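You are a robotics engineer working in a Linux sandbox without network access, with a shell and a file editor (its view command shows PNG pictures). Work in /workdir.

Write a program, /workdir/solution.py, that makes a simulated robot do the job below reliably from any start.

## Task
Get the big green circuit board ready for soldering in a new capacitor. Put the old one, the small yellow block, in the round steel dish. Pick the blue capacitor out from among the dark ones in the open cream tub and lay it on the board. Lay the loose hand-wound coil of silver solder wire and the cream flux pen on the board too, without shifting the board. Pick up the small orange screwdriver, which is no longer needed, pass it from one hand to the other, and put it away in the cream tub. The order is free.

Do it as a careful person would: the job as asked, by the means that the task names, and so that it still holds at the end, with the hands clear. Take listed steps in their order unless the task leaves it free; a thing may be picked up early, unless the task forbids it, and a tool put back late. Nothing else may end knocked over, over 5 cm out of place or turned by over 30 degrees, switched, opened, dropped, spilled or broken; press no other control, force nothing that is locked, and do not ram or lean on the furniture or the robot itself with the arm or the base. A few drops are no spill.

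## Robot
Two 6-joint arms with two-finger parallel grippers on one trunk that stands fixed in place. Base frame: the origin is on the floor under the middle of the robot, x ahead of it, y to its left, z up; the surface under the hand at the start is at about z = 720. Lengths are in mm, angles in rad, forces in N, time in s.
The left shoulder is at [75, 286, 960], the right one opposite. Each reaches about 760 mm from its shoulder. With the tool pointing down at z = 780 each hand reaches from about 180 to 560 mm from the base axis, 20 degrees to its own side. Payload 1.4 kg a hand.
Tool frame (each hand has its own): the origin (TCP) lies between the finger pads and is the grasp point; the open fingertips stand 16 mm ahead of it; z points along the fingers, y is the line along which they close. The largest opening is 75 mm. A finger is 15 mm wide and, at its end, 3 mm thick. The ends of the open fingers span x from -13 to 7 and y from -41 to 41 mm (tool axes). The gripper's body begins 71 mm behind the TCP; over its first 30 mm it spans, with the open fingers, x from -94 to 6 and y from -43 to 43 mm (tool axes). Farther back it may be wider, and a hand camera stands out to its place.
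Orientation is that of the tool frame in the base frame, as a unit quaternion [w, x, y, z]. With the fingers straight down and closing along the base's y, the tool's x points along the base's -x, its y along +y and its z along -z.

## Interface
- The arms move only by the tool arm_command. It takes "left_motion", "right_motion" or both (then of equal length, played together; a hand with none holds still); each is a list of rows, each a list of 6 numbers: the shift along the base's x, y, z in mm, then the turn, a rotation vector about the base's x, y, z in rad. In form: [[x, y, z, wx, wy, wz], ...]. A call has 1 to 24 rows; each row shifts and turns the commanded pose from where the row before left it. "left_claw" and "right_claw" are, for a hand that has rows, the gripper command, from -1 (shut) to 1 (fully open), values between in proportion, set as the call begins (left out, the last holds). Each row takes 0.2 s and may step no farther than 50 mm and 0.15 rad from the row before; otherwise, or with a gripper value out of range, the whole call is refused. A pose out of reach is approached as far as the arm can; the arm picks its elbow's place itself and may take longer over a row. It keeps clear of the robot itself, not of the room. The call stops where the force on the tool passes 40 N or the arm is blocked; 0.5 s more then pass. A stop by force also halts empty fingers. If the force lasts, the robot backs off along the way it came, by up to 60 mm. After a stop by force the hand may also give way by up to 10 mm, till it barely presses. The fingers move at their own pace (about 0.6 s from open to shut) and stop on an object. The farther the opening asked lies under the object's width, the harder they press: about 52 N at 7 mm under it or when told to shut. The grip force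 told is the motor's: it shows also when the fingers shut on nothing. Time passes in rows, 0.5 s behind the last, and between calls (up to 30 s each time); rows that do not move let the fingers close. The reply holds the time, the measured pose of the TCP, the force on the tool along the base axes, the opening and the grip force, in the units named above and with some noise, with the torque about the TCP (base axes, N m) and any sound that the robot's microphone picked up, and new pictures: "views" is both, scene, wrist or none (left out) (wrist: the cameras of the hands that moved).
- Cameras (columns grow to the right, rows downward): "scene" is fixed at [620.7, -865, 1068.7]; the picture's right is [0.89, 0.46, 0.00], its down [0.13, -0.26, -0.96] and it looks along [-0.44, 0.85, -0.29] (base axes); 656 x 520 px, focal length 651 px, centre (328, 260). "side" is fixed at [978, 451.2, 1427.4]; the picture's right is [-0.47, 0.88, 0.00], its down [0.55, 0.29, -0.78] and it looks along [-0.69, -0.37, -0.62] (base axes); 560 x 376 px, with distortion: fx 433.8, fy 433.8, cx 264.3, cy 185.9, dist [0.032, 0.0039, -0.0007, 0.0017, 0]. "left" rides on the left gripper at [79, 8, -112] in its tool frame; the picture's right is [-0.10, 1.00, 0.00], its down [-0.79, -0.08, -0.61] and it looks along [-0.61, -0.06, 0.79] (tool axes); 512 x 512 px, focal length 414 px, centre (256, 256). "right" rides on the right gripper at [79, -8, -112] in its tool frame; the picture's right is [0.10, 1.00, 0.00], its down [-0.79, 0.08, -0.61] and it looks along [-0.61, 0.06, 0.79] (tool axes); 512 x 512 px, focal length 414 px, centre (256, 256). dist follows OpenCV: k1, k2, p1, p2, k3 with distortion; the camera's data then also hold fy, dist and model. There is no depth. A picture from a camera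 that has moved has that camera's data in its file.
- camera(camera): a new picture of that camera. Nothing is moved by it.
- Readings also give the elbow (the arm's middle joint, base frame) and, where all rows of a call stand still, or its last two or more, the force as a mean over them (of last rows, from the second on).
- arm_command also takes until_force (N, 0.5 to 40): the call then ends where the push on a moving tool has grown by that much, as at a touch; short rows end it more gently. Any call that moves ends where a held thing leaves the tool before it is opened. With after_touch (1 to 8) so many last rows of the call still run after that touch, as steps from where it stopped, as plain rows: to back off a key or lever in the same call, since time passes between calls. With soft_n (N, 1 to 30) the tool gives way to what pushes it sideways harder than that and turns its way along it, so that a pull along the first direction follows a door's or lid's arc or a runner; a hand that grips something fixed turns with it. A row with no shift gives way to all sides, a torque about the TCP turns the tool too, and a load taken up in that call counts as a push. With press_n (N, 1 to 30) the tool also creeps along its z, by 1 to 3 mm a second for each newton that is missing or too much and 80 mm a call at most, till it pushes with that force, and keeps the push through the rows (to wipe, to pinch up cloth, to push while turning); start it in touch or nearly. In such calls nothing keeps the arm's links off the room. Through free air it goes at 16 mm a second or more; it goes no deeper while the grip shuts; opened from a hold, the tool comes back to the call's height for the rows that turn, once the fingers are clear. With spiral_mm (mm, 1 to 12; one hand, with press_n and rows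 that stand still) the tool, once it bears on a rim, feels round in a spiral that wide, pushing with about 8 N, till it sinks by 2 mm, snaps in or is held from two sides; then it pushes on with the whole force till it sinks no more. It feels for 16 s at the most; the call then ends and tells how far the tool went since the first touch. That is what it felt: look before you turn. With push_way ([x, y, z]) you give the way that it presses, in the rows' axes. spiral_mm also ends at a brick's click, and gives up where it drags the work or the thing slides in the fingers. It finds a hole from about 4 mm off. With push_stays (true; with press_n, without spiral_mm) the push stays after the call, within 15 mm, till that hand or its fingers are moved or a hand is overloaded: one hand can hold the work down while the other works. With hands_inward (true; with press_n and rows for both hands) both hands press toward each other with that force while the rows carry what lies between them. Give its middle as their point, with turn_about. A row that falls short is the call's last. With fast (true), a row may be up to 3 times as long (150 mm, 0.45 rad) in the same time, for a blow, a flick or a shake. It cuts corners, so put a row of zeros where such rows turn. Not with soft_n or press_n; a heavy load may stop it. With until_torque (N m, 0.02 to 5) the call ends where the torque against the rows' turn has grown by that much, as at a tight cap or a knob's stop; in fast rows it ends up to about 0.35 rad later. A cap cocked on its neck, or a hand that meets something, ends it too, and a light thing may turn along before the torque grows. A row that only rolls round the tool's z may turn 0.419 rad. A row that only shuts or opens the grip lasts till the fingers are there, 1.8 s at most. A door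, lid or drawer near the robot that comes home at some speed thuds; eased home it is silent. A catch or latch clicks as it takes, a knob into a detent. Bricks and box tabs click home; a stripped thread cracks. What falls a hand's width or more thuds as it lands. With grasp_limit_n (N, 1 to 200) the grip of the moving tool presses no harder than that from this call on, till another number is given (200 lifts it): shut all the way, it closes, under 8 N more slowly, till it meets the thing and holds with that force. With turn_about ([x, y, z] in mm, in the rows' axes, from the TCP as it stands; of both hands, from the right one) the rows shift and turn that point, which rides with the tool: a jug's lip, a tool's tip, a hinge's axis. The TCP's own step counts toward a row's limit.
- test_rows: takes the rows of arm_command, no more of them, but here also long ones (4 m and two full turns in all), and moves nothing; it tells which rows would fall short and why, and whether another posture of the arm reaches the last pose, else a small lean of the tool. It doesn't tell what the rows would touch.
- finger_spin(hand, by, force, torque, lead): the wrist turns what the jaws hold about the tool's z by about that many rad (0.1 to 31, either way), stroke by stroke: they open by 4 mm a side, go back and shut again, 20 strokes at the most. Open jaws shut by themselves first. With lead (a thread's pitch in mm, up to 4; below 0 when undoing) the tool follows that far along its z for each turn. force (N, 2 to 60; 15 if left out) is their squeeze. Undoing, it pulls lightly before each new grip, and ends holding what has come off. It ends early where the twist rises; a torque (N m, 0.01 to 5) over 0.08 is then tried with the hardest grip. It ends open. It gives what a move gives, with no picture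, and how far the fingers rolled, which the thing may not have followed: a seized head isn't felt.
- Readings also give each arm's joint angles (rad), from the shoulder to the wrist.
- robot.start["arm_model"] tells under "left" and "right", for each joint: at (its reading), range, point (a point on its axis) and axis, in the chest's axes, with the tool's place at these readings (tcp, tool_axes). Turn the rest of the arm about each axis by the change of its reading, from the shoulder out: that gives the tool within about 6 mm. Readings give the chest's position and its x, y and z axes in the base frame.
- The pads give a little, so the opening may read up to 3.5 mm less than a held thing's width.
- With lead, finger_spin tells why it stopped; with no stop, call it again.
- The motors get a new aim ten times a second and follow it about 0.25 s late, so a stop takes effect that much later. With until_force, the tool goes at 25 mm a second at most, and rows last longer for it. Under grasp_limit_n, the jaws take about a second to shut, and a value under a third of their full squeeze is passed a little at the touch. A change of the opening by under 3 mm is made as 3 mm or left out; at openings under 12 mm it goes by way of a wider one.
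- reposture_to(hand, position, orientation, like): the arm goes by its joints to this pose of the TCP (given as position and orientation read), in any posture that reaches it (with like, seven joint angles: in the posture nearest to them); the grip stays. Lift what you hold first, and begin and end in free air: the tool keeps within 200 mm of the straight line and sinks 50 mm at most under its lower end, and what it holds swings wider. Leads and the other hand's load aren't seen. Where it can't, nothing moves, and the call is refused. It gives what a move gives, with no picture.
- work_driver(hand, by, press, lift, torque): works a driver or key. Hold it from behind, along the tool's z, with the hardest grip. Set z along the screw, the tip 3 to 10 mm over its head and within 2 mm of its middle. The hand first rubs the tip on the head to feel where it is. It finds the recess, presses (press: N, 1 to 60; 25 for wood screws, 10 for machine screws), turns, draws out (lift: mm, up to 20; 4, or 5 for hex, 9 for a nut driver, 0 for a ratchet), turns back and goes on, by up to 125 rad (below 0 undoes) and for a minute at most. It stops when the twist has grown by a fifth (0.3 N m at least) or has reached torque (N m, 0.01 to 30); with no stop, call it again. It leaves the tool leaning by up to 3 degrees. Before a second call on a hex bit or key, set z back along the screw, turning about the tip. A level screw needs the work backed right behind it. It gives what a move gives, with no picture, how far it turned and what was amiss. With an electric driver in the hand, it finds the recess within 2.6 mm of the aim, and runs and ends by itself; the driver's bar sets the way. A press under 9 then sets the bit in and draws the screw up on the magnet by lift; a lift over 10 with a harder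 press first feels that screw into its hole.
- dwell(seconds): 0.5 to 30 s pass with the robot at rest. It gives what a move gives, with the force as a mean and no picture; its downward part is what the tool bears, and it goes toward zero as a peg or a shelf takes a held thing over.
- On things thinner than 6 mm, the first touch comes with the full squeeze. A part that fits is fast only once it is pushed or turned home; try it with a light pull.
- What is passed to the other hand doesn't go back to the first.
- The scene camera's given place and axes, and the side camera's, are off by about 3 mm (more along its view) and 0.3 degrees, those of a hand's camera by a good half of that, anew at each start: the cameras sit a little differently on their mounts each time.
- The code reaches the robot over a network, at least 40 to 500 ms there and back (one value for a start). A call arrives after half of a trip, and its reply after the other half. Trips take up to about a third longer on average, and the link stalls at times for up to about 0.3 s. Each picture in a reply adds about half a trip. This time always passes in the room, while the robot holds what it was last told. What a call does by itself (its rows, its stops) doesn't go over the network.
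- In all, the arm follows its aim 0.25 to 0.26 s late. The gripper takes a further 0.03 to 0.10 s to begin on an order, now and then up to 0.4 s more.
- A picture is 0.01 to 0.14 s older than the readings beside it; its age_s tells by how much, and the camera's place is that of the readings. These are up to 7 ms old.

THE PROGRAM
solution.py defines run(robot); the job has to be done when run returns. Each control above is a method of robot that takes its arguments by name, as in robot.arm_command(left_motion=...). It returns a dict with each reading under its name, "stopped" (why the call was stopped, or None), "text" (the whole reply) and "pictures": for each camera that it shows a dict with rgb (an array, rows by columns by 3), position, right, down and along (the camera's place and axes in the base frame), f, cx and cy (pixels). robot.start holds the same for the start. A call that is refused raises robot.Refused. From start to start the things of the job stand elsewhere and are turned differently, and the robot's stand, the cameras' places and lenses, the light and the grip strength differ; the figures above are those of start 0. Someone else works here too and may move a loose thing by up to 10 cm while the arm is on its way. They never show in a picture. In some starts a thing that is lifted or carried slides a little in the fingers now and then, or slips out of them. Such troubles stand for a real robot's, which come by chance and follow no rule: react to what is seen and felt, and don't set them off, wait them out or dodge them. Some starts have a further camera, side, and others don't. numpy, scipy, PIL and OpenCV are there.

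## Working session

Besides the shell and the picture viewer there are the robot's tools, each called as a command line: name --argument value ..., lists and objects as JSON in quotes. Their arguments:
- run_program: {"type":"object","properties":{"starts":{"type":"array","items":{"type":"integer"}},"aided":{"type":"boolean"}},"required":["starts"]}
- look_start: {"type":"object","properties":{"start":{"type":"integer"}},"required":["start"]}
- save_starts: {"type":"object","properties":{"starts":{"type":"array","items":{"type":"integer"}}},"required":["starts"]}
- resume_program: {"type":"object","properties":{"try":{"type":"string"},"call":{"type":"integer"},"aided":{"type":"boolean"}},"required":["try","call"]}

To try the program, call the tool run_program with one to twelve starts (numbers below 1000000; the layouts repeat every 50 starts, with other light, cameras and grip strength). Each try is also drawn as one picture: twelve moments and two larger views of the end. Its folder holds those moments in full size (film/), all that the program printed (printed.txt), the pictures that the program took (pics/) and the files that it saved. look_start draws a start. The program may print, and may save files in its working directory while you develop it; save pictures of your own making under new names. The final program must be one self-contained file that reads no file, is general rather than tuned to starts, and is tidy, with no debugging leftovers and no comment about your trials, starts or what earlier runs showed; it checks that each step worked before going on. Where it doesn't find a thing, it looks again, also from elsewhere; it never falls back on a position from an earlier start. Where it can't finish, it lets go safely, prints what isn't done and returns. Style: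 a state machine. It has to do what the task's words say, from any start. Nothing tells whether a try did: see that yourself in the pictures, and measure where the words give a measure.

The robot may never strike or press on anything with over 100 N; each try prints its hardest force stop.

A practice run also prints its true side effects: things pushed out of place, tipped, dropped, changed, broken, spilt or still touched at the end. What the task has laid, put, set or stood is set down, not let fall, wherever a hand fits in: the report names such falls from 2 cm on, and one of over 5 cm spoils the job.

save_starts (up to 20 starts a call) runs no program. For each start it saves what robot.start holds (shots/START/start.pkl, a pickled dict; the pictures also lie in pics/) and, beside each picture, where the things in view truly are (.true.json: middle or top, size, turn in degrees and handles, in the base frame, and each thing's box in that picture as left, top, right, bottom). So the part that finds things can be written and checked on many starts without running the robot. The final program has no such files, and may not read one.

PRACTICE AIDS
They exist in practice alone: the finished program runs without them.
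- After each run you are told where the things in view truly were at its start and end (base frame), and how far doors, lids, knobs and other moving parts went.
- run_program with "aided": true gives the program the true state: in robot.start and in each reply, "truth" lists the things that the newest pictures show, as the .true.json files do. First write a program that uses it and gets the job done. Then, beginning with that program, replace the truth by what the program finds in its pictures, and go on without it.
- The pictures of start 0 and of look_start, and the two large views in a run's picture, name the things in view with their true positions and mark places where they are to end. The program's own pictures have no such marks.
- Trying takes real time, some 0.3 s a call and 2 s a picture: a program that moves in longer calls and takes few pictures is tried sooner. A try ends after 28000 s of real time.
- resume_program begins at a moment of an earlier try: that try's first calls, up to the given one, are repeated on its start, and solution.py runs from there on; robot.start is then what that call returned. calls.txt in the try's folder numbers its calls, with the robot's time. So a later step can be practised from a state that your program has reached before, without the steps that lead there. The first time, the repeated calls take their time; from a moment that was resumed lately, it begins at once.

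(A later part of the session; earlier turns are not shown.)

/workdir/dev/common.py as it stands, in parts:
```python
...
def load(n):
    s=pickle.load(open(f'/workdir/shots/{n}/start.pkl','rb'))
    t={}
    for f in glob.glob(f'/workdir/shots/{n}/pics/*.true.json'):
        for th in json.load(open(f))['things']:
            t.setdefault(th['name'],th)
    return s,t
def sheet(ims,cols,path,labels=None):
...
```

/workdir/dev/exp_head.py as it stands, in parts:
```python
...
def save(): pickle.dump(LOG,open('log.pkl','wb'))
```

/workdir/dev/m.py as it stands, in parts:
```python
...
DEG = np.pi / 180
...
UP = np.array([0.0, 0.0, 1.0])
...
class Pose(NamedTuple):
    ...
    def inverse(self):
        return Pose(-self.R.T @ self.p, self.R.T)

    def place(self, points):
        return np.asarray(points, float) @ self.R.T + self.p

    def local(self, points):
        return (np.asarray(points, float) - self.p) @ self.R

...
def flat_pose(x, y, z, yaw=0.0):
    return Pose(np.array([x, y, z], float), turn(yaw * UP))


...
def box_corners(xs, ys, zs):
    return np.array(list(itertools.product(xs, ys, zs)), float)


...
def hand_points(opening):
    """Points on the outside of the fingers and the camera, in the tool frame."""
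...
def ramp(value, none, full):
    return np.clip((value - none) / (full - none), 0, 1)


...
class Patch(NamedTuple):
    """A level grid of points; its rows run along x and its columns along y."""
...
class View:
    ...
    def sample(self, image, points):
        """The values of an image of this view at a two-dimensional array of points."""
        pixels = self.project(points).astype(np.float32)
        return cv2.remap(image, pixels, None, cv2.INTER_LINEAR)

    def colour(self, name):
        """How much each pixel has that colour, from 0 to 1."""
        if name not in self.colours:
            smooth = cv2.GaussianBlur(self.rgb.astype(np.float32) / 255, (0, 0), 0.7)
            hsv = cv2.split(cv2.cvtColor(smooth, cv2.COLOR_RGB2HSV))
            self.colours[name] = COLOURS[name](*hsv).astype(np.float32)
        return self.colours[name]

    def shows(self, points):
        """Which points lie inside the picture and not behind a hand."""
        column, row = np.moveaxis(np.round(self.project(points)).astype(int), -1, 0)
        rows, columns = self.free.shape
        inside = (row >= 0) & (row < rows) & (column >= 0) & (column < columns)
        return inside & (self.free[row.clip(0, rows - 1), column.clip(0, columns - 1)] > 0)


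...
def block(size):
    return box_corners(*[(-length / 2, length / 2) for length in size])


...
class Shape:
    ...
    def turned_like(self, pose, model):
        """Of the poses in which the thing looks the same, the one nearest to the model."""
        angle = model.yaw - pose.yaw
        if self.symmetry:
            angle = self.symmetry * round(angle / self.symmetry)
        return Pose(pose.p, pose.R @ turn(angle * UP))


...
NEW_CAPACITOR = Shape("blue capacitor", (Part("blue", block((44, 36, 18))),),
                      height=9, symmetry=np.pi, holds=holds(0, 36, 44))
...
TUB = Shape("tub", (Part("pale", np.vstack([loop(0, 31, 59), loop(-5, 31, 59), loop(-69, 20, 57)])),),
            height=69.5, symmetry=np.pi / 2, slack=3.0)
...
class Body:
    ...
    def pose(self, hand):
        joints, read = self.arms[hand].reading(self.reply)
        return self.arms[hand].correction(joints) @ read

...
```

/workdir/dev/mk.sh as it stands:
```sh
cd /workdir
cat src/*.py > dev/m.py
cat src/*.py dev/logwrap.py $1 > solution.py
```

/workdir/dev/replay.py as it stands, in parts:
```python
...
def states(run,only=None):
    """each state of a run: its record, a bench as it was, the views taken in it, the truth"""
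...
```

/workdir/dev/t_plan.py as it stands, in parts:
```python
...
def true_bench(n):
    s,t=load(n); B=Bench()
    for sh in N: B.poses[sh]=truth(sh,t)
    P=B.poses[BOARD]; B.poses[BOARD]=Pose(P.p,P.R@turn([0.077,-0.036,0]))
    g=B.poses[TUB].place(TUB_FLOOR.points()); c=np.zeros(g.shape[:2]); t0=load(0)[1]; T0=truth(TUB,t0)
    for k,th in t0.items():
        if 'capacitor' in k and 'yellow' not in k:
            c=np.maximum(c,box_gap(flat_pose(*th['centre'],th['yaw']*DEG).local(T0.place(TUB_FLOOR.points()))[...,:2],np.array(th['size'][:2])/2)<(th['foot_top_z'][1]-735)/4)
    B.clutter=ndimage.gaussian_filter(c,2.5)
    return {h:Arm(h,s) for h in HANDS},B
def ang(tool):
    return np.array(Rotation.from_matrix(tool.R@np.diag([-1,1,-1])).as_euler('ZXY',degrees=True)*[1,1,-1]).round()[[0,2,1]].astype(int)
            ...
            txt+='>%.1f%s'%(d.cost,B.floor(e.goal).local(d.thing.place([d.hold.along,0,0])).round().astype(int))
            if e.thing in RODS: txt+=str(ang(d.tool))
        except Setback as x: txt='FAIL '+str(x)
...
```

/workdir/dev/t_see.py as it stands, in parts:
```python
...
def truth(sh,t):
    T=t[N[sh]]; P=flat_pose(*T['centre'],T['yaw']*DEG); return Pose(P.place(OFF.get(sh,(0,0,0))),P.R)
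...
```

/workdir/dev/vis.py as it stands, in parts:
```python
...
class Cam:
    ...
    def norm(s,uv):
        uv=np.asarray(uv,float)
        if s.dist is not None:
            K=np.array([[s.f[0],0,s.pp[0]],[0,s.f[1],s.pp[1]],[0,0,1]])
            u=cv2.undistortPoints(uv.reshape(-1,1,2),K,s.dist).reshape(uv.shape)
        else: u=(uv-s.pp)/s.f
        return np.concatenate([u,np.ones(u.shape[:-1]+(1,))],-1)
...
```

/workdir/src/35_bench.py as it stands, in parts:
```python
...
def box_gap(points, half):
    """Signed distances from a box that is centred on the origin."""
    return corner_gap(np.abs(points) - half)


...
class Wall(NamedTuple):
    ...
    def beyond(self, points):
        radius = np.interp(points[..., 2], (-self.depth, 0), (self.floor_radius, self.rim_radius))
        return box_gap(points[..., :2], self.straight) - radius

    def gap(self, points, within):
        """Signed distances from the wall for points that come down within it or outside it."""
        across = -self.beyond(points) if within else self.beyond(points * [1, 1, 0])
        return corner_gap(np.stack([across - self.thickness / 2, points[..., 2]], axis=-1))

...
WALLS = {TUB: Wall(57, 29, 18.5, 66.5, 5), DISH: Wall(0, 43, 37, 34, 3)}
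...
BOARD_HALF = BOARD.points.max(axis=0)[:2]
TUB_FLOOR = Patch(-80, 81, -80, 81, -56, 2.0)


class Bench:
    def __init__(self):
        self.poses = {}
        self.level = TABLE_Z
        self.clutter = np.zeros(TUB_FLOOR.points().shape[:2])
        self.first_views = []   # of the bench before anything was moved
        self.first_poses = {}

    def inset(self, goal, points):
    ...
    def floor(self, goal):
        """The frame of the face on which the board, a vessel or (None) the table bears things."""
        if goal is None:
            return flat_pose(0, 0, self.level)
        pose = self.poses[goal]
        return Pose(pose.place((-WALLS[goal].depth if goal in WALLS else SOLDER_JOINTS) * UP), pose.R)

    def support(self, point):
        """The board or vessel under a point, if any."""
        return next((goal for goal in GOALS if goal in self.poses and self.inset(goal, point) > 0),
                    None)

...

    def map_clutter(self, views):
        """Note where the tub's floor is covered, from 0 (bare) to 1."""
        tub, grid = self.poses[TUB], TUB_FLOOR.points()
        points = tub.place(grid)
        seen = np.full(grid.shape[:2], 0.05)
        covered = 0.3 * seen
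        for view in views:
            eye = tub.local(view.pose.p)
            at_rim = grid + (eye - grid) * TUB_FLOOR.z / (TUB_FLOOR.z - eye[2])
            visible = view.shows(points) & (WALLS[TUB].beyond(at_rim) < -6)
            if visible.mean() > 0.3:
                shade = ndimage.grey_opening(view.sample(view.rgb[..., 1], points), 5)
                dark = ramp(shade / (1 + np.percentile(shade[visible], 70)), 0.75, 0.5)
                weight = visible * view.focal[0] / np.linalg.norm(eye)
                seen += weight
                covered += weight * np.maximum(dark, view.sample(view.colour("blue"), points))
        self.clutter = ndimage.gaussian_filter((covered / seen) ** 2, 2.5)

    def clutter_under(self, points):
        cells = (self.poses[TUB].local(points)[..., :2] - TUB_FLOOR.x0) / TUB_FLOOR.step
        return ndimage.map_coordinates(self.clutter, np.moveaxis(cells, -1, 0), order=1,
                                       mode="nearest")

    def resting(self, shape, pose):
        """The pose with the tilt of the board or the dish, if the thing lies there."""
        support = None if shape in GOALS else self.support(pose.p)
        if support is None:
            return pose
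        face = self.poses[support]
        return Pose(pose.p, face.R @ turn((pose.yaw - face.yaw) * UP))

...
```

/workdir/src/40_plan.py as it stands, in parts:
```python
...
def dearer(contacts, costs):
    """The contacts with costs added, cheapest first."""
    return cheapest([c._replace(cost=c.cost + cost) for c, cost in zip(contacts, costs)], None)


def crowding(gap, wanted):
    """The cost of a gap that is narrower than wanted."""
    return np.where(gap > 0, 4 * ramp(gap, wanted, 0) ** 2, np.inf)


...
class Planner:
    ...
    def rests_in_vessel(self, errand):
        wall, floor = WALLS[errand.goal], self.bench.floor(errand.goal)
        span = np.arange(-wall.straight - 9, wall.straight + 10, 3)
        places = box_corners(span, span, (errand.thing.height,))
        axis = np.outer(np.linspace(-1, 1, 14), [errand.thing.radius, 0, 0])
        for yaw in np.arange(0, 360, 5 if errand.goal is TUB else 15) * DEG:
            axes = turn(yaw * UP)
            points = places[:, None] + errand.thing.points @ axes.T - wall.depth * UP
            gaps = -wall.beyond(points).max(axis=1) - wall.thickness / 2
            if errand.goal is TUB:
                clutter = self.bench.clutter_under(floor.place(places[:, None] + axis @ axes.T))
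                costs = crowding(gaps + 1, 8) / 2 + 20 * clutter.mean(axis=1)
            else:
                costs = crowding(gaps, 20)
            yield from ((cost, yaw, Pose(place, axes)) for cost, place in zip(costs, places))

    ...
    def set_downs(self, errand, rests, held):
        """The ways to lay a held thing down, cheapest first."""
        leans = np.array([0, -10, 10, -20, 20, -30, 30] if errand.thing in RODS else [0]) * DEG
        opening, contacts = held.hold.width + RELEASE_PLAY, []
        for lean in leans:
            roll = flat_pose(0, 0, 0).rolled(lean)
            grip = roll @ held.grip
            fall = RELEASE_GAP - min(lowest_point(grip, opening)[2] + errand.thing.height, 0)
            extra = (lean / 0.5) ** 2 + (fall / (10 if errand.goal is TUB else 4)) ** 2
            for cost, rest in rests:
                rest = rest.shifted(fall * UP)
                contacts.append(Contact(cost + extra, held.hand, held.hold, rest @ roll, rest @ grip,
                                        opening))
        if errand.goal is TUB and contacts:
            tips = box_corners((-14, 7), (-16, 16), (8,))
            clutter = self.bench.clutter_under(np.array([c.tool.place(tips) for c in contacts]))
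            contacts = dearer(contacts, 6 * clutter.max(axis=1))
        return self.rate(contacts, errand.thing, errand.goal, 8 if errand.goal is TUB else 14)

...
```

View /workdir/dev/a.png

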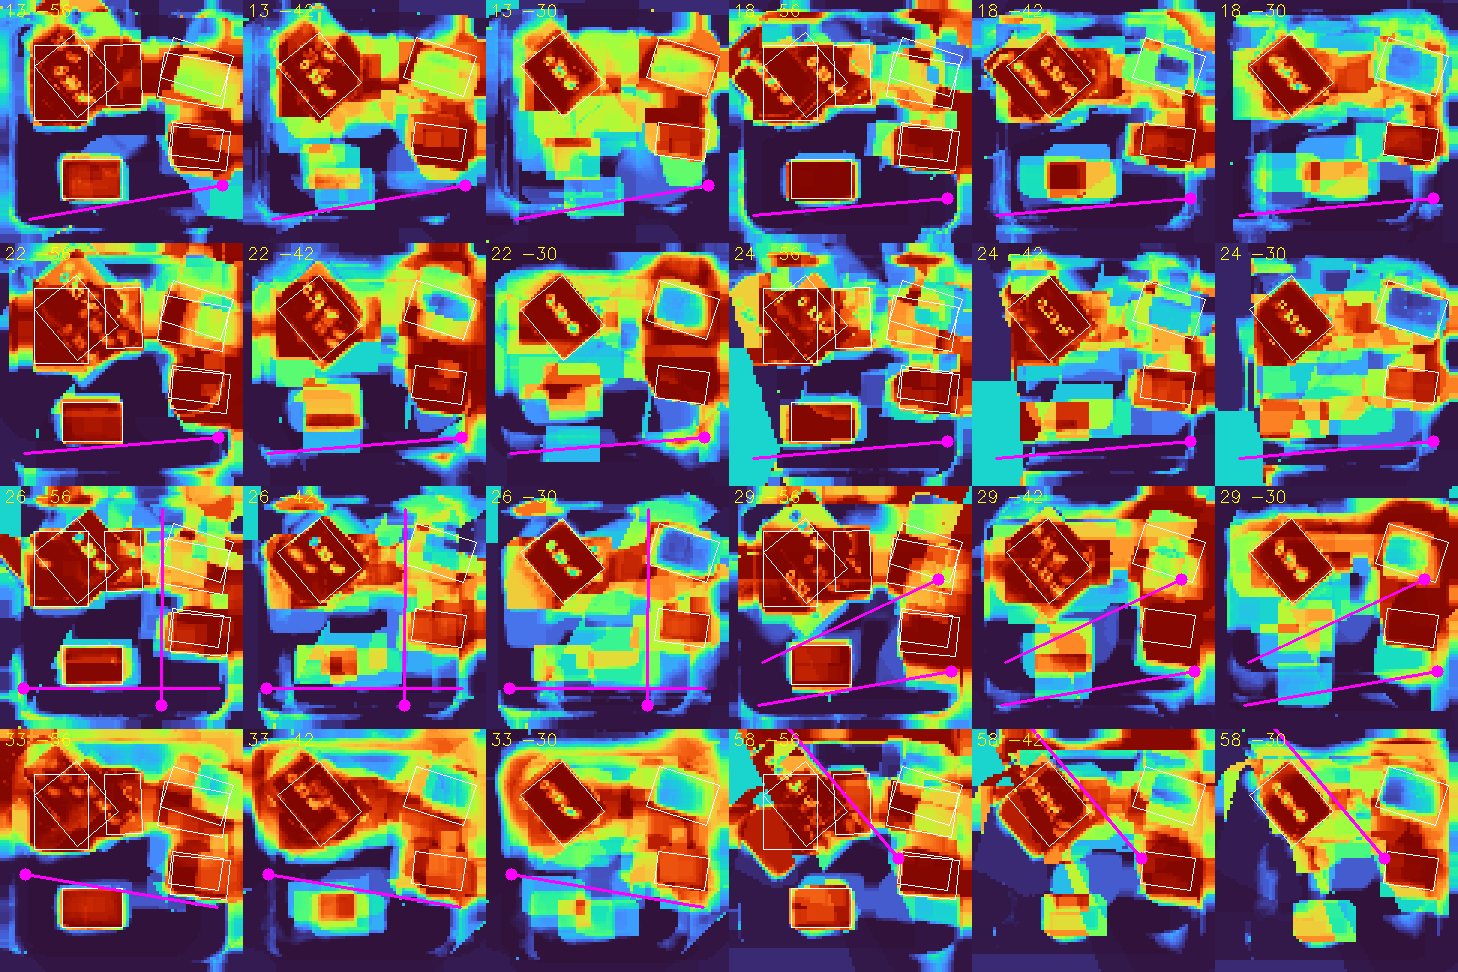

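```bash
cd /workdir && python - <<'E'
import re
p='src/35_bench.py'; s=open(p).read()
s=s.replace('''TUB_FLOOR = Patch(-80, 81, -80, 81, -56, 2.0)
''','''# Layers of points inside the tub, in the frame of its rim.
TUB_CELLS = np.array([Patch(-80, 81, -80, 81, z, 2.0).points() for z in range(-56, 0, 12)])
''')
s=s.replace("self.clutter = np.zeros(TUB_FLOOR.points().shape[:2])","self.clutter = np.zeros(TUB_CELLS.shape[:3])")
a=s.index("    def map_clutter"); b=s.index("    def resting")
s=s[:a]+'''    def filled(self, views, layer):
        """For points in the tub, the share of the views that show something dark or blue there."""
        tub = self.poses[TUB]
        points = tub.place(layer)
        seen = np.full(layer.shape[:2], 0.05)
        covered = 0.5 * seen
        for view in views:
            eye = tub.local(view.pose.p)
            at_rim = layer + (eye - layer) * layer[..., 2:] / (layer[..., 2:] - eye[2])
            visible = view.shows(points) & (WALLS[TUB].beyond(at_rim) < -6)
            if visible.mean() > 0.3:
                shade = ndimage.grey_opening(view.sample(view.rgb[..., 2], points), 5)
                dark = ramp(shade / (1 + np.percentile(shade[visible], 70)), 0.8, 0.6)
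                weight = visible * view.focal[0] / np.linalg.norm(eye)
                seen += weight
                covered += weight * np.maximum(dark, view.sample(view.colour("blue"), points))
        return covered / seen

    def map_clutter(self, views):
        """Note where the tub's contents stand: where they fill the view from all sides."""
        shares = np.array([self.filled(views, layer) for layer in TUB_CELLS[:-1]])
        self.clutter[:-1] = ndimage.gaussian_filter(np.minimum.accumulate(ramp(shares, 0.45, 0.9)),
                                                    (0, 2, 2))

    def clutter_at(self, points):
        """How likely points are to lie within the tub's contents, from 0 to 1."""
        origin = TUB_CELLS[0, 0, 0]
        cells = (self.poses[TUB].local(points) - origin) / (TUB_CELLS[1, 1, 1] - origin)
        return ndimage.map_coordinates(self.clutter, np.moveaxis(cells[..., [2, 0, 1]], -1, 0),
                                       order=1, mode="nearest")

'''+s[b:]
open(p,'w').write(s)
E
cd dev; sh mk.sh; cat > t_heap.py <<'E'
from replay import *
t0=load(0)[1]
from t_see import truth
T0=truth(TUB,t0)
ims=[];lab=[]
for r in sum((runs(p) for p in sys.argv[1:]),[])[:12]:
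    S=states(r,('survey',)); V=S[0].views; B=S[1].bench; B.poses[TUB]=TUB.turned_like(B.poses[TUB],V[0].truth[TUB]); B.map_clutter(V)
    for H,z in zip(B.clutter[[0,2,3]],(-56,-32,-20)):
        im=cv2.applyColorMap(cv2.resize((H*255).astype(np.uint8),None,fx=2,fy=2,interpolation=0),cv2.COLORMAP_TURBO)[...,::-1].copy()
        for k,th in t0.items():
            if 'capacitor' in k and 'yellow' not in k and th['foot_top_z'][1]>789.5+z:
                C=T0.local(flat_pose(*th['centre'],th['yaw']*DEG).place(block(th['size'])))
                cv2.polylines(im,[cv2.convexHull(((C[:,1::-1]+81)*1).astype(np.int32))],True,(255,255,255))
        ims.append(im); lab.append('%s %d'%(r[9:],z))
sheet(ims,9,'a.png',lab)
E
python t_heap.py '013*' '012*'
```

```text
(no output)
```

View /workdir/dev/a.png

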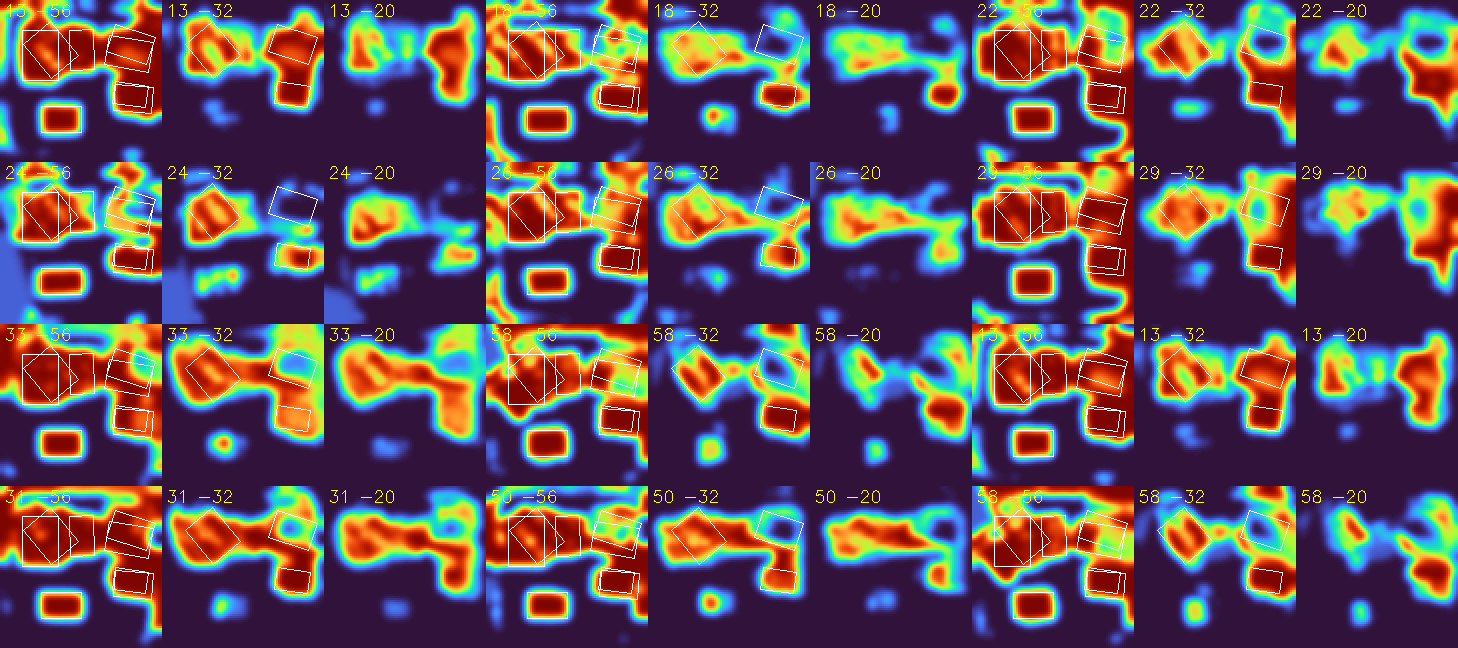

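```bash
cd /workdir/dev && cat > t_x.py <<'E'
from replay import *
ims=[];lab=[]
for r in ['013_start18','013_start24','013_start33','012_start50']:
    S=states(r,('survey',)); V=S[0].views; B=S[1].bench; tub=TUB.turned_like(B.poses[TUB],V[0].truth[TUB]); row=[]
    layer=Patch(-90,90,-90,90,-30,0.9).points()
    for v in V:
        eye=tub.local(v.pose.p); at_rim=layer+(eye-layer)*layer[...,2:]/(layer[...,2:]-eye[2])
        vis=v.shows(tub.place(layer))&(WALLS[TUB].beyond(at_rim)<-6)
        if vis.mean()>0.25: row.append(v.sample(v.rgb,tub.place(layer)))
    row=(row+[row[0]*0]*7)[:7]; ims+=row; lab+=[r[9:]]*7
sheet(ims,7,'a.png',lab)
E
python t_x.py
```

```text
(no output)
```

View /workdir/dev/a.png

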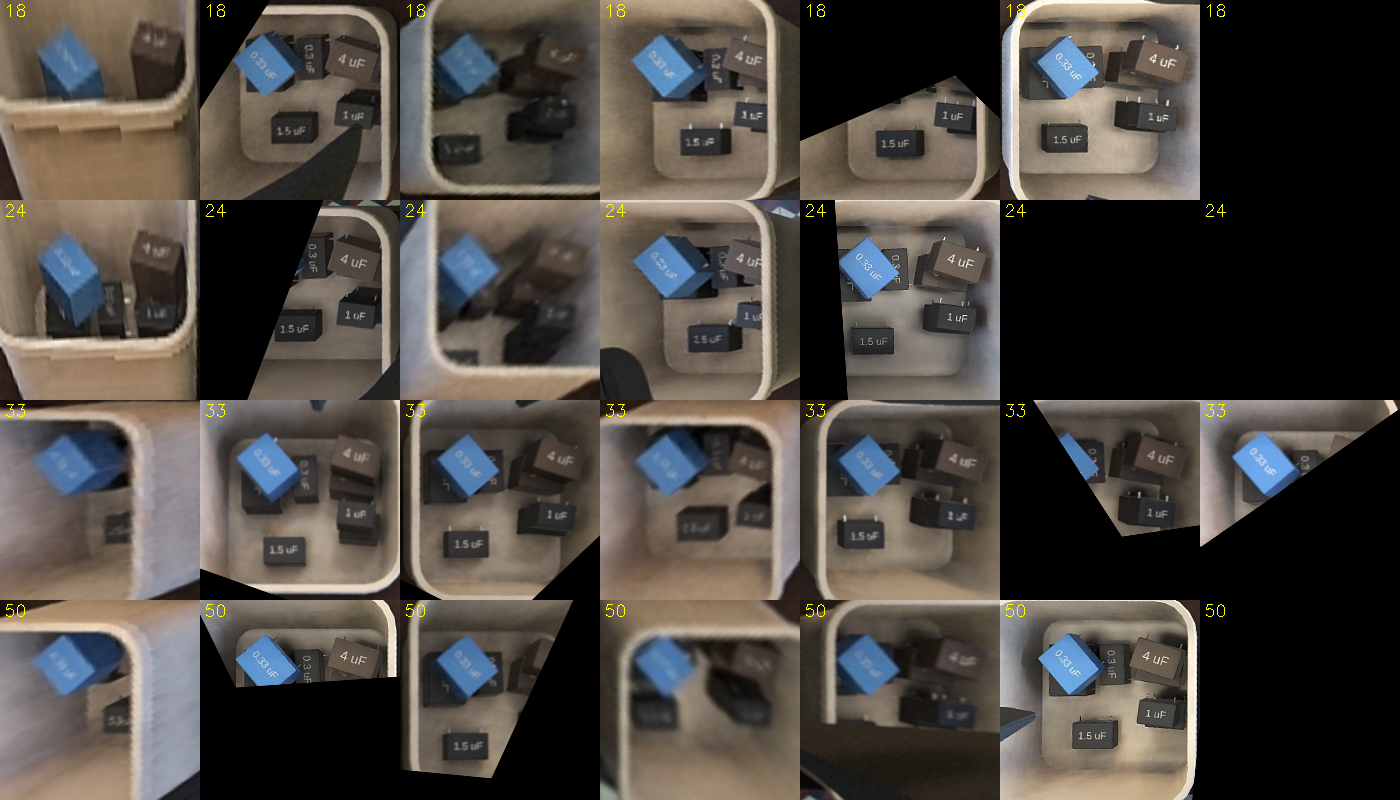

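```bash
cd /workdir && python - <<'E'
p='src/35_bench.py'; s=open(p).read()
a=s.index("                shade = ndimage.grey_opening"); b=s.index("        return covered / seen")
s=s[:a]+'''                plain = 1.0 + view.sample(view.rgb[..., 1], points)
                shade = ndimage.grey_opening(plain, 3)
                signs = (ramp(shade / np.percentile(shade[visible], 70), 0.7, 0.5),
                         ndimage.grey_dilation(ramp(plain / shade, 1.25, 1.45) * visible, 9),
                         view.sample(view.colour("blue"), points))
                weight = visible * view.focal[0] / np.sum(eye ** 2) * 300
                seen += weight
                covered += weight * np.max(signs, axis=0)
'''+s[b:]
s=s.replace("the share of the views that show something dark or blue there.","the share of the views that show dark, print or blue there.")
open(p,'w').write(s)
E
cd dev; sh mk.sh; python t_heap.py '013*' '012*'
```

```text
(no output)
```

View /workdir/dev/a.png

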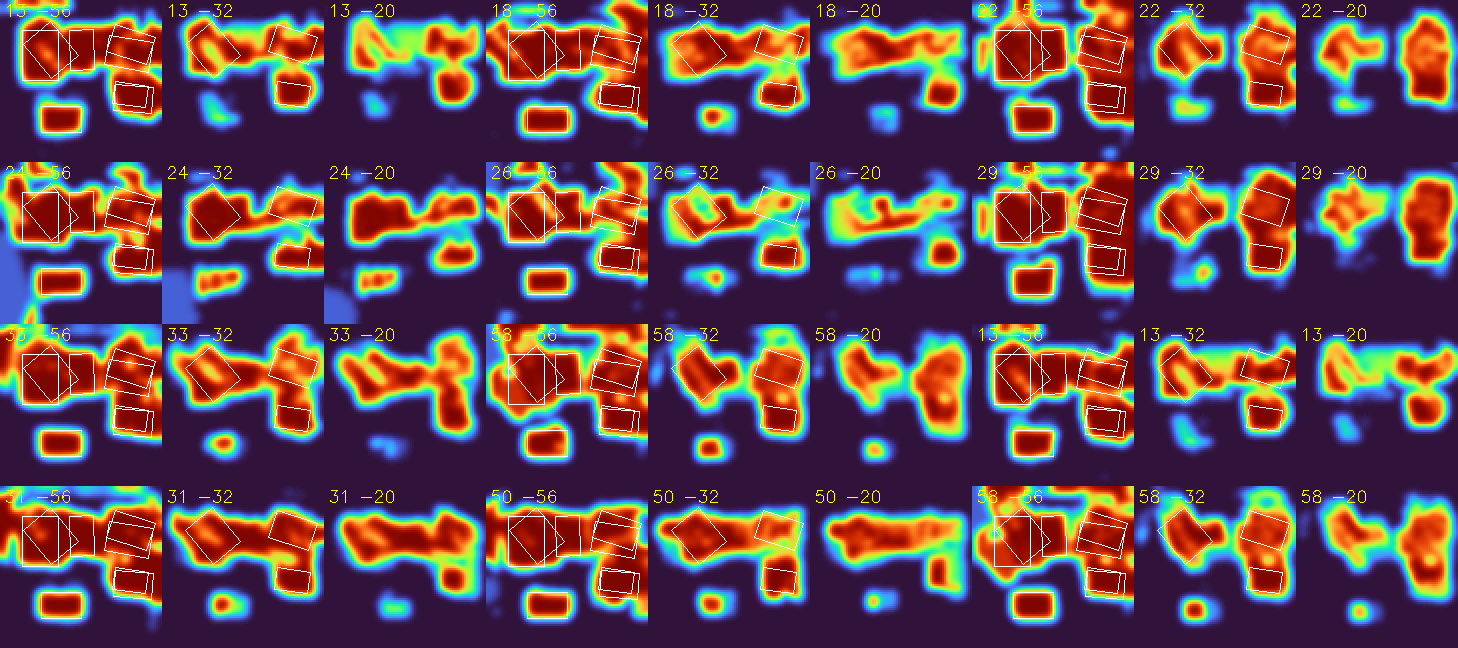

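```bash
cd /workdir && python - <<'E'
p='src/35_bench.py'; s=open(p).read()
a=s.index("    def map_clutter"); b=s.index("        origin = TUB_CELLS")
s=s[:a]+'''    def map_clutter(self, views):
        """Note where the tub's contents stand: where they fill the view from all sides."""
        shares = np.array([self.filled(views, layer) for layer in TUB_CELLS])
        solid = ndimage.grey_opening(np.minimum.accumulate(ramp(shares, 0.45, 0.85)), (1, 11, 11))
        self.clutter = ndimage.gaussian_filter(solid, (0, 3, 3)) * TOPPLING[:, None, None]

    def clutter_at(self, points):
        """How likely something at these points is to upset the tub's contents, from 0 to 1."""
'''+s[b:]
s=s.replace('''range(-56, 0, 12)])
''','''range(-56, 0, 12)])
TOPPLING = np.array([0.3, 0.7, 1, 1, 0])    # how easily a thing in each layer is upset
''')
open(p,'w').write(s)
p='src/40_plan.py'; s=open(p).read()
s=s.replace('''                clutter = self.bench.clutter_under(floor.place(places[:, None] + axis @ axes.T))
                costs = crowding(gaps + 1, 8) / 2 + 20 * clutter.mean(axis=1)
''','''                line = floor.place(places[:, None] + axis @ axes.T)
                costs = (crowding(gaps + 1, 8) / 2 + 30 * self.bench.clutter_at(line).mean(axis=1)
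                         + 12 * self.bench.clutter_at(line + 30 * UP).max(axis=1))
''')
s=s.replace('''            tips = box_corners((-14, 7), (-16, 16), (8,))
            clutter = self.bench.clutter_under(np.array([c.tool.place(tips) for c in contacts]))
            contacts = dearer(contacts, 6 * clutter.max(axis=1))
''','''            fingers = hand_points(opening)
            clutter = self.bench.clutter_at(np.array([c.tool.place(fingers) for c in contacts]))
            contacts = dearer(contacts, 18 * clutter.max(axis=1))
''')
open(p,'w').write(s)
E
cd dev; sh mk.sh; cat > t_maps.py <<'E'
from replay import *
M=[]
for r in runs('013*')+runs('012*'):
    S=states(r,('survey',)); V=S[0].views; B=S[1].bench; B.poses[TUB]=TUB.turned_like(B.poses[TUB],V[0].truth[TUB]); B.map_clutter(V); M.append(B.clutter)
np.save('maps.npy',M)
E
python t_maps.py; python - <<'E'
s=open('t_plan.py').read()
a=s.index("    g=B.poses[TUB]"); b=s.index("    return {h:Arm")
s=s[:a]+"    M=np.load('maps.npy'); B.clutter=M[n%len(M)]\n"+s[b:]
s=s.replace("def ang(",'''t0=load(0)[1]; T0=truth(TUB,t0)
CAPS={k:(T0.inverse()@flat_pose(*th['centre'],th['yaw']*DEG),np.array(th['size'])/2) for k,th in t0.items() if 'microfarad' in k}
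def clear(B,d):
    tub=B.poses[TUB]; H=tub.local(d.tool.place(hand_points(d.opening))); R=tub.local(d.thing.place(np.outer(np.linspace(-65,65,30),[1,0,0])))
    tall=[v for k,v in CAPS.items() if 'one m' in k or 'four' in k]
    return ' H%.0f R%.0f W%.0f'%(min(box_gap(P.local(H),h).min() for P,h in tall),min(box_gap(P.local(R)[:,:2],h[:2]).min() for P,h in tall),WALLS[TUB].gap(H,True).min())
def ang(''').replace("txt+=str(ang(d.tool))","txt+=str(ang(d.tool))+(clear(B,d) if e.goal is TUB else '')").replace("        try:\n","        if e.goal is TUB and B.support(B.poses[NEW_CAPACITOR].p) is TUB: del B.poses[NEW_CAPACITOR]\n        try:\n")
open('t_plan.py','w').write(s)
E
(python t_plan.py 0 18 scr > /tmp/p1.txt 2>&1 & python t_plan.py 18 36 scr > /tmp/p2.txt 2>&1; wait); cat /tmp/p1.txt /tmp/p2.txt
```

```text
0 r12.9[18 10 0]@-14 -50>5.5[ 23 -48 15][-103 10 0] H44 R21 W8 16s
1 r21.4[6 0 0]@-50 -14>13.0[47 17 17][-173 10 10] H8 R7 W10 15s
2 r14.0[40 30 0]@-50 -14>6.5[49 14 16][-110 20 0] H9 R27 W5 18s
3 r15.5[45 20 0]@-14 -50>8.3[-48 40 15][-116 10 0] H-8 R-8 W8 20s
4 r17.0[ 49 -10 0]@-14 -50>6.6[ 52 -50 17][-146 10 -10] H48 R15 W6 17s
5 r13.0[51 20 0]@-14 -50>5.8[ 32 -48 15][-109 10 0] H43 R30 W8 17s
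6 r14.2[63 20 0]@-50 -14>7.4[53 14 18][-62 20 -10] H7 R21 W5 16s
7 r14.5[-62 0 0]@-50 -14>5.7[53 14 17][-162 10 10] H5 R21 W7 20s
8 r17.4[ 5 10 0]@-50 -14>10.1[ 17 -55 17][-101 10 -10] H53 R84 W3 15s
9 r15.4[-53 20 0]@-50 -14>8.7[36 10 16][-44 20 0] H2 R22 W13 15s
10 r14.2[-5 20 0]@-50 -14>7.1[54 14 17][ 8 10 -10] H5 R27 W5 19s
11 r15.4[-69 30 0]@-50 -14>5.8[53 14 17][ 0 10 10] H5 R21 W7 17s
12 r12.8[42 20 0]@-14 -50>6.1[ 23 -48 18][-3 20 10] H46 R21 W7 17s
13 r17.0[-122 10 0]@-50 -14>9.4[25 2 16][-136 20 0] H7 R-11 W14 17s
14 r13.3[-16 30 0]@-14 -50>6.5[50 18 16][-81 20 0] H11 R8 W5 16s
15 r14.4[-101 20 0]@-14 -50>7.2[50 20 16][-7 20 0] H8 R0 W4 19s
16 r12.8[-44 10 0]@-50 -14>5.4[53 14 17][-90 10 10] H5 R21 W7 18s
17 r13.4[-97 20 0]@-14 -50>6.4[ 29 -48 18][-10 20 10] H48 R27 W7 18s
18 r14.7[-41 0 0]@-50 -14>6.5[53 14 17][-80 10 10] H5 R21 W7 14s
19 r13.1[-98 20 0]@-14 -50>5.6[ 36 -49 15][-119 10 0] H45 R28 W8 16s
20 r12.3[-39 20 0]@-50 -14>5.1[53 14 17][-40 10 10] H5 R21 W7 15s
21 r16.6[-96 20 -8]@-50 -14>7.4[49 14 16][-83 20 0] H3 R13 W5 16s
22 r14.2[-30 20 0]@-50 -14>7.1[54 14 17][ 2 10 -10] H5 R27 W5 15s
23 r13.9[-43 20 0]@-50 -14>7.2[53 14 18][-163 20 -10] H7 R21 W5 15s
24 r17.5[-96 30 0]@-14 -50>6.4[ 23 -48 18][-108 20 10] H46 R21 W7 19s
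25 r14.9[-45 20 0]@-14 -50>7.7[ 24 -49 15][-106 10 0] H46 R16 W9 17s
26 r13.5[19 20 0]@-14 -50>6.9[ 29 -48 18][-100 20 10] H48 R27 W7 17s
27 r14.5[-57 20 0]@-50 -14>7.7[39 13 16][-32 20 0] H5 R23 W10 15s
28 r13.3[ 1 20 0]@-14 -50>6.3[ 50 -50 17][ -5 10 -10] H44 R33 W9 18s
29 r12.9[ 2 20 0]@-14 -50>5.9[ 32 -48 15][-15 10 0] H43 R30 W8 17s
30 r14.6[-70 20 0]@-50 -14>7.3[53 14 17][-172 10 10] H5 R21 W7 17s
31 r16.8[-91 30 0]@-50 -14>6.2[53 14 18][-69 20 -10] H7 R21 W5 17s
32 r13.0[-89 20 0]@-14 -50>6.1[ 23 -48 18][-22 20 10] H46 R21 W7 17s
33 r17.4[7 0 0]@-14 -50>9.1[ 18 -49 17][-77 10 10] H51 R10 W7 15s
34 r14.2[12 20 0]@-50 -14>7.6[50 14 18][-87 20 -10] H5 R18 W8 16s
35 r13.0[45 20 0]@-50 -14>6.3[53 14 18][ -8 20 -10] H7 R21 W5 18s
```

```bash
cd /workdir && python - <<'E'
p='src/35_bench.py'; s=open(p).read()
a=s.index("        solid = ndimage.grey_opening"); b=s.index("    def clutter_at")
s=s[:a]+'''        solid = np.minimum.accumulate(ramp(ndimage.grey_closing(shares, (1, 7, 7)), 0.5, 0.9))
        self.clutter = ndimage.gaussian_filter(solid, (0, 5, 5)) * TOPPLING[:, None, None]

'''+s[b:]
open(p,'w').write(s)
E
cd dev; sh mk.sh; python t_maps.py; (python t_plan.py 0 18 scr > /tmp/p1.txt 2>&1 & python t_plan.py 18 36 scr > /tmp/p2.txt 2>&1; wait); cat /tmp/p1.txt /tmp/p2.txt
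```

```text
0 r17.4[18 10 0]@-14 -50>10.1[ 54 -50 17][-88 10 -10] H46 R27 W5 17s
1 r23.9[6 0 0]@-50 -14>15.5[47 20 17][-173 10 10] H5 R8 W10 15s
2 r15.9[40 30 0]@-50 -14>8.3[54 14 18][-105 20 -10] H8 R27 W5 17s
3 r24.4[45 20 0]@-50 -14>17.7[ 22 -13 18][-31 20 10] H26 R15 W15 18s
4 r20.9[ 49 -10 0]@-14 -50>10.5[ 50 -50 17][-156 10 -10] H44 R33 W9 18s
5 r17.6[-129 20 0]@-50 -14>10.4[52 14 18][-99 20 -10] H8 R30 W7 18s
6 r17.0[63 20 0]@-50 -14>10.2[53 14 18][-62 20 -10] H7 R21 W5 16s
7 r20.5[-62 0 0]@-50 -14>11.7[52 17 17][-157 10 10] H5 R16 W7 17s
8 r19.9[ 5 10 0]@-50 -14>12.5[37 3 17][-51 10 -10] H4 R27 W12 14s
9 r18.2[-53 20 0]@-50 -14>11.5[36 13 16][-44 20 0] H2 R20 W13 15s
10 r18.3[-5 20 0]@-50 -14>11.7[53 14 18][ 13 20 -10] H7 R21 W5 13s
11 r20.6[-69 30 0]@-50 -14>11.0[52 17 17][ 5 10 10] H5 R16 W7 16s
12 r16.3[-138 10 0]@-50 -14>7.7[53 14 17][17 10 10] H5 R21 W7 18s
13 r20.4[58 20 0]@-50 -14>13.6[52 17 18][-171 20 -10] H5 R16 W6 17s
14 r15.3[-16 30 0]@-50 -14>8.1[54 14 17][ 9 10 10] H5 R27 W5 16s
15 r20.9[79 20 0]@-50 -14>14.0[53 14 16][-87 20 0] H6 R21 W2 18s
16 r16.9[-44 10 0]@-50 -14>9.5[53 14 17][-90 10 10] H5 R21 W7 15s
17 r17.4[-97 20 0]@-14 -50>10.5[ 50 -50 18][ 0 20 10] H53 R33 W7 17s
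18 r17.6[-41 0 0]@-50 -14>9.5[53 14 17][-80 10 10] H5 R21 W7 17s
19 r19.0[82 20 0]@-50 -14>12.0[52 17 18][-99 20 -10] H5 R16 W6 18s
20 r14.5[-39 20 0]@-50 -14>7.3[53 14 17][-40 10 10] H5 R21 W7 15s
21 r20.3[-96 20 -8]@-50 -14>11.0[49 14 16][-83 20 0] H3 R13 W5 17s
22 r18.4[-30 20 0]@-50 -14>11.7[53 14 18][ 7 20 -10] H7 R21 W5 16s
23 r18.9[-43 20 0]@-50 -14>12.2[52 17 18][-158 20 -10] H5 R16 W6 16s
24 r20.1[84 25 0]@-50 -14>9.1[54 14 17][-93 10 10] H5 R27 W5 17s
25 r17.6[-45 20 0]@-14 -50>10.5[ 53 -53 17][-101 10 -10] H45 R36 W5 15s
26 r18.1[19 20 0]@-14 -50>11.5[ 54 -50 18][-85 20 10] H51 R27 W5 15s
27 r19.7[-57 20 0]@-50 -14>12.9[52 17 18][ 3 20 -10] H5 R16 W6 15s
28 r16.9[ 1 20 0]@-14 -50>9.8[ 50 -50 17][ -5 10 -10] H44 R33 W9 14s
29 r17.7[ 2 20 0]@-14 -50>10.6[ 39 -49 15][-10 10 0] H45 R31 W7 12s
30 r17.5[-70 20 0]@-50 -14>10.2[53 14 17][-172 10 10] H5 R21 W7 15s
31 r22.7[-91 30 0]@-50 -14>12.0[52 17 18][-64 20 -10] H5 R16 W6 18s
32 r16.6[-89 20 0]@-14 -50>9.7[ 50 -50 18][-12 20 10] H53 R33 W7 18s
33 r19.5[7 0 0]@-14 -50>11.2[ 50 -50 17][-72 10 -10] H44 R33 W9 15s
34 r18.3[12 20 0]@-50 -14>11.7[53 14 18][-87 20 -10] H7 R21 W5 16s
35 r18.4[45 20 0]@-50 -14>11.7[52 17 18][ -3 20 -10] H5 R16 W6 17s
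```

```bash
cd /workdir && python - <<'E'
p='src/35_bench.py'; s=open(p).read()
a=s.index("    def map_clutter"); b=s.index("    def resting")
s=s[:a]+'''    def map_clutter(self, views):
        """Note where the tub's floor is covered, and with a wide margin where things are heaped."""
        low, high = (ramp(ndimage.grey_closing(self.filled(views, TUB_FLOOR.points() + rise * UP), 5),
                          0.5, 0.9) for rise in (0, 24))
        self.clutter = ndimage.gaussian_filter(low, 2.5)
        self.heaps = ndimage.gaussian_filter(np.minimum(low, high), 9, mode="constant") ** 2

    def read_tub_map(self, values, points):
        cells = (self.poses[TUB].local(points)[..., :2] - TUB_FLOOR.x0) / TUB_FLOOR.step
        return ndimage.map_coordinates(values, np.moveaxis(cells, -1, 0), order=1, mode="nearest")

'''+s[b:]
a=s.index("# Layers of points"); b=s.index("class Bench")
s=s[:a]+"TUB_FLOOR = Patch(-80, 81, -80, 81, -56, 2.0)\n\n\n"+s[b:]
s=s.replace("self.clutter = np.zeros(TUB_CELLS.shape[:3])","self.clutter = self.heaps = np.zeros(TUB_FLOOR.points().shape[:2])")
open(p,'w').write(s)
p='src/40_plan.py'; s=open(p).read()
s=s.replace('''                costs = (crowding(gaps + 1, 8) / 2 + 30 * self.bench.clutter_at(line).mean(axis=1)
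                         + 12 * self.bench.clutter_at(line + 30 * UP).max(axis=1))
''','''                clutter = self.bench.read_tub_map(self.bench.clutter, line)
                heaps = self.bench.read_tub_map(self.bench.heaps, line)
                costs = crowding(gaps + 1, 8) / 2 + 8 * clutter.mean(axis=1) + 30 * heaps.max(axis=1)
''')
s=s.replace('''            clutter = self.bench.clutter_at(np.array([c.tool.place(fingers) for c in contacts]))
            contacts = dearer(contacts, 18 * clutter.max(axis=1))
''','''            fingers = np.array([c.tool.place(fingers[fingers[:, 2] > -30]) for c in contacts])
            heaps = self.bench.read_tub_map(self.bench.heaps, fingers)
            contacts = dearer(contacts, 60 * heaps.max(axis=1))
''')
open(p,'w').write(s)
E
cd dev; sh mk.sh; sed -i 's/M.append(B.clutter)/M.append([B.clutter,B.heaps])/' t_maps.py; sed -i 's/B.clutter=M/B.clutter,B.heaps=M/' t_plan.py; python t_maps.py; (python t_plan.py 0 18 scr > /tmp/p1.txt 2>&1 & python t_plan.py 18 36 scr > /tmp/p2.txt 2>&1; wait); cat /tmp/p1.txt /tmp/p2.txt
```

```text
0 r13.0[18 10 0]@-14 -50>5.6[ 53 -50 17][-93 10 -10] H43 R36 W7 13s
1 r21.7[6 0 0]@-50 -14>13.3[47 14 17][-173 10 10] H11 R7 W10 12s
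2 r17.6[40 30 0]@-50 -14>10.0[34 3 18][-135 20 10] H10 R24 W6 15s
3 r20.4[45 20 0]@-50 -14>13.7[ 52 -14 18][ -6 20 -10] H29 R18 W6 15s
4 r16.8[ 49 -10 0]@-14 -50>6.3[ 53 -50 17][-156 10 -10] H43 R36 W7 16s
5 r13.4[51 20 0]@-14 -50>6.2[ 53 -50 17][-99 10 -10] H43 R36 W7 16s
6 r13.6[-117 20 0]@-14 -50>5.8[ 53 -50 17][-72 10 -10] H43 R36 W7 16s
7 r16.8[-62 0 0]@-50 -14>8.1[ 53 -14 17][ 8 10 -10] H17 R33 W7 17s
8 r18.7[ 5 -10 0]@-14 -50>9.9[ 52 -48 18][-101 20 -10] H51 R84 W5 14s
9 r17.0[-53 20 0]@-50 -14>10.3[40 3 16][-49 20 0] H10 R29 W8 14s
10 r16.9[-5 20 0]@-50 -14>9.8[ 53 -11 17][-162 10 10] H32 R13 W6 15s
11 r17.4[-69 30 0]@-50 -14>7.8[53 14 17][ 0 10 10] H5 R21 W7 17s
12 r12.7[42 20 0]@-14 -50>6.1[ 50 -50 18][ 7 20 10] H53 R33 W7 16s
13 r16.3[58 20 0]@-14 -50>9.6[ 54 -50 18][-1 20 10] H51 R27 W5 16s
14 r14.7[-16 30 0]@-50 -14>7.5[53 14 17][14 10 10] H5 R21 W7 15s
15 r17.6[79 20 0]@-50 -14>10.7[56 14 18][-87 20 10] H4 R24 W4 17s
16 r14.0[-44 10 0]@-50 -14>6.6[53 14 17][-90 10 10] H5 R21 W7 14s
17 r13.3[-97 20 0]@-14 -50>6.3[ 53 -50 18][ 0 20 10] H53 R36 W6 17s
18 r15.9[-41 0 0]@-50 -14>7.7[53 14 17][-80 10 10] H5 R21 W7 14s
19 r14.6[-98 20 0]@-14 -50>7.2[ 53 -50 17][-114 10 -10] H43 R36 W7 15s
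20 r14.2[-39 20 0]@-50 -14>7.0[53 14 17][-40 10 10] H5 R21 W7 13s
21 r16.3[84 20 8]@-50 -14>7.1[ 52 -14 18][-88 20 10] H26 R18 W7 14s
22 r17.6[-30 20 0]@-50 -14>11.0[37 3 18][-28 20 10] H12 R27 W3 14s
23 r13.3[-43 20 0]@-14 -50>6.5[ 50 -50 18][ 7 20 10] H53 R33 W7 14s
24 r17.2[-96 30 0]@-50 -14>6.2[ 52 -14 18][-88 20 10] H26 R18 W7 16s
25 r13.9[-45 20 0]@-14 -50>6.7[ 53 -50 17][-101 10 -10] H43 R36 W7 15s
26 r13.4[19 20 0]@-14 -50>6.8[ 53 -50 18][-90 20 10] H53 R36 W6 15s
27 r18.6[-57 20 0]@-50 -14>11.8[36 10 18][-32 20 10] H6 R22 W5 14s
28 r12.7[ 1 20 0]@-50 -14>6.1[ 53 -14 18][ -5 20 -10] H25 R33 W7 15s
29 r13.3[ 2 20 0]@-14 -50>6.2[ 53 -50 17][ -5 10 -10] H43 R36 W7 15s
30 r15.7[-70 20 0]@-50 -14>8.5[53 14 17][-172 10 10] H5 R21 W7 16s
31 r21.3[89 0 0]@-14 -50>7.2[ 53 -50 17][-79 10 -10] H43 R36 W7 16s
32 r12.4[-89 20 0]@-14 -50>5.5[ 50 -50 18][-12 20 10] H53 R33 W7 17s
33 r15.0[7 0 0]@-14 -50>6.7[ 53 -50 17][-72 10 -10] H43 R36 W7 14s
34 r17.6[12 20 0]@-50 -14>11.0[37 3 18][-122 20 10] H12 R27 W3 14s
35 r16.0[45 20 0]@-50 -14>9.3[34 6 18][-43 20 10] H8 R23 W6 17s
```

```bash
cd /workdir && sed -i 's/60 \* heaps.max/150 * heaps.max/' src/40_plan.py && cd dev && sh mk.sh && (python t_plan.py 0 18 scr > /tmp/p1.txt 2>&1 & python t_plan.py 18 36 scr > /tmp/p2.txt 2>&1; wait); cat /tmp/p1.txt /tmp/p2.txt | grep -v -E 'H[2-5][0-9]'
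```

```text
1 r28.9[6 0 0]@-50 -14>20.5[47 14 17][-173 10 10] H11 R7 W10 15s
2 r20.7[40 30 0]@-50 -14>13.1[37 3 18][-135 20 10] H12 R27 W3 16s
7 r20.9[-62 0 0]@-50 -14>12.2[ 53 -14 17][ 8 10 -10] H17 R33 W7 16s
9 r22.3[-53 20 0]@-50 -14>15.6[40 3 16][-49 20 0] H10 R29 W8 15s
11 r21.7[-69 30 0]@-50 -14>12.1[57 11 17][-5 10 10] H8 R30 W2 17s
14 r18.5[-16 30 0]@-50 -14>11.2[57 11 17][ 9 10 10] H8 R30 W2 15s
15 r24.5[79 20 0]@-50 -14>17.7[56 14 18][-87 20 10] H4 R24 W4 18s
16 r18.2[-44 10 0]@-50 -14>10.8[56 14 17][-90 10 10] H6 R24 W4 15s
18 r20.6[-41 0 0]@-50 -14>12.4[57 11 17][-85 10 10] H8 R30 W2 16s
20 r18.1[-39 20 0]@-50 -14>11.0[57 11 17][-45 10 10] H8 R30 W2 14s
22 r21.5[-30 20 0]@-50 -14>14.9[37 3 18][-28 20 10] H12 R27 W3 14s
27 r25.3[-57 20 0]@-50 -14>18.5[36 10 18][-32 20 10] H6 R22 W5 15s
30 r20.7[-70 20 0]@-50 -14>13.4[56 14 17][-172 10 10] H6 R24 W4 16s
34 r21.5[12 20 0]@-50 -14>14.9[37 3 18][-122 20 10] H12 R27 W3 14s
35 r20.6[45 20 0]@-50 -14>13.9[34 6 18][-43 20 10] H8 R23 W6 16s
```

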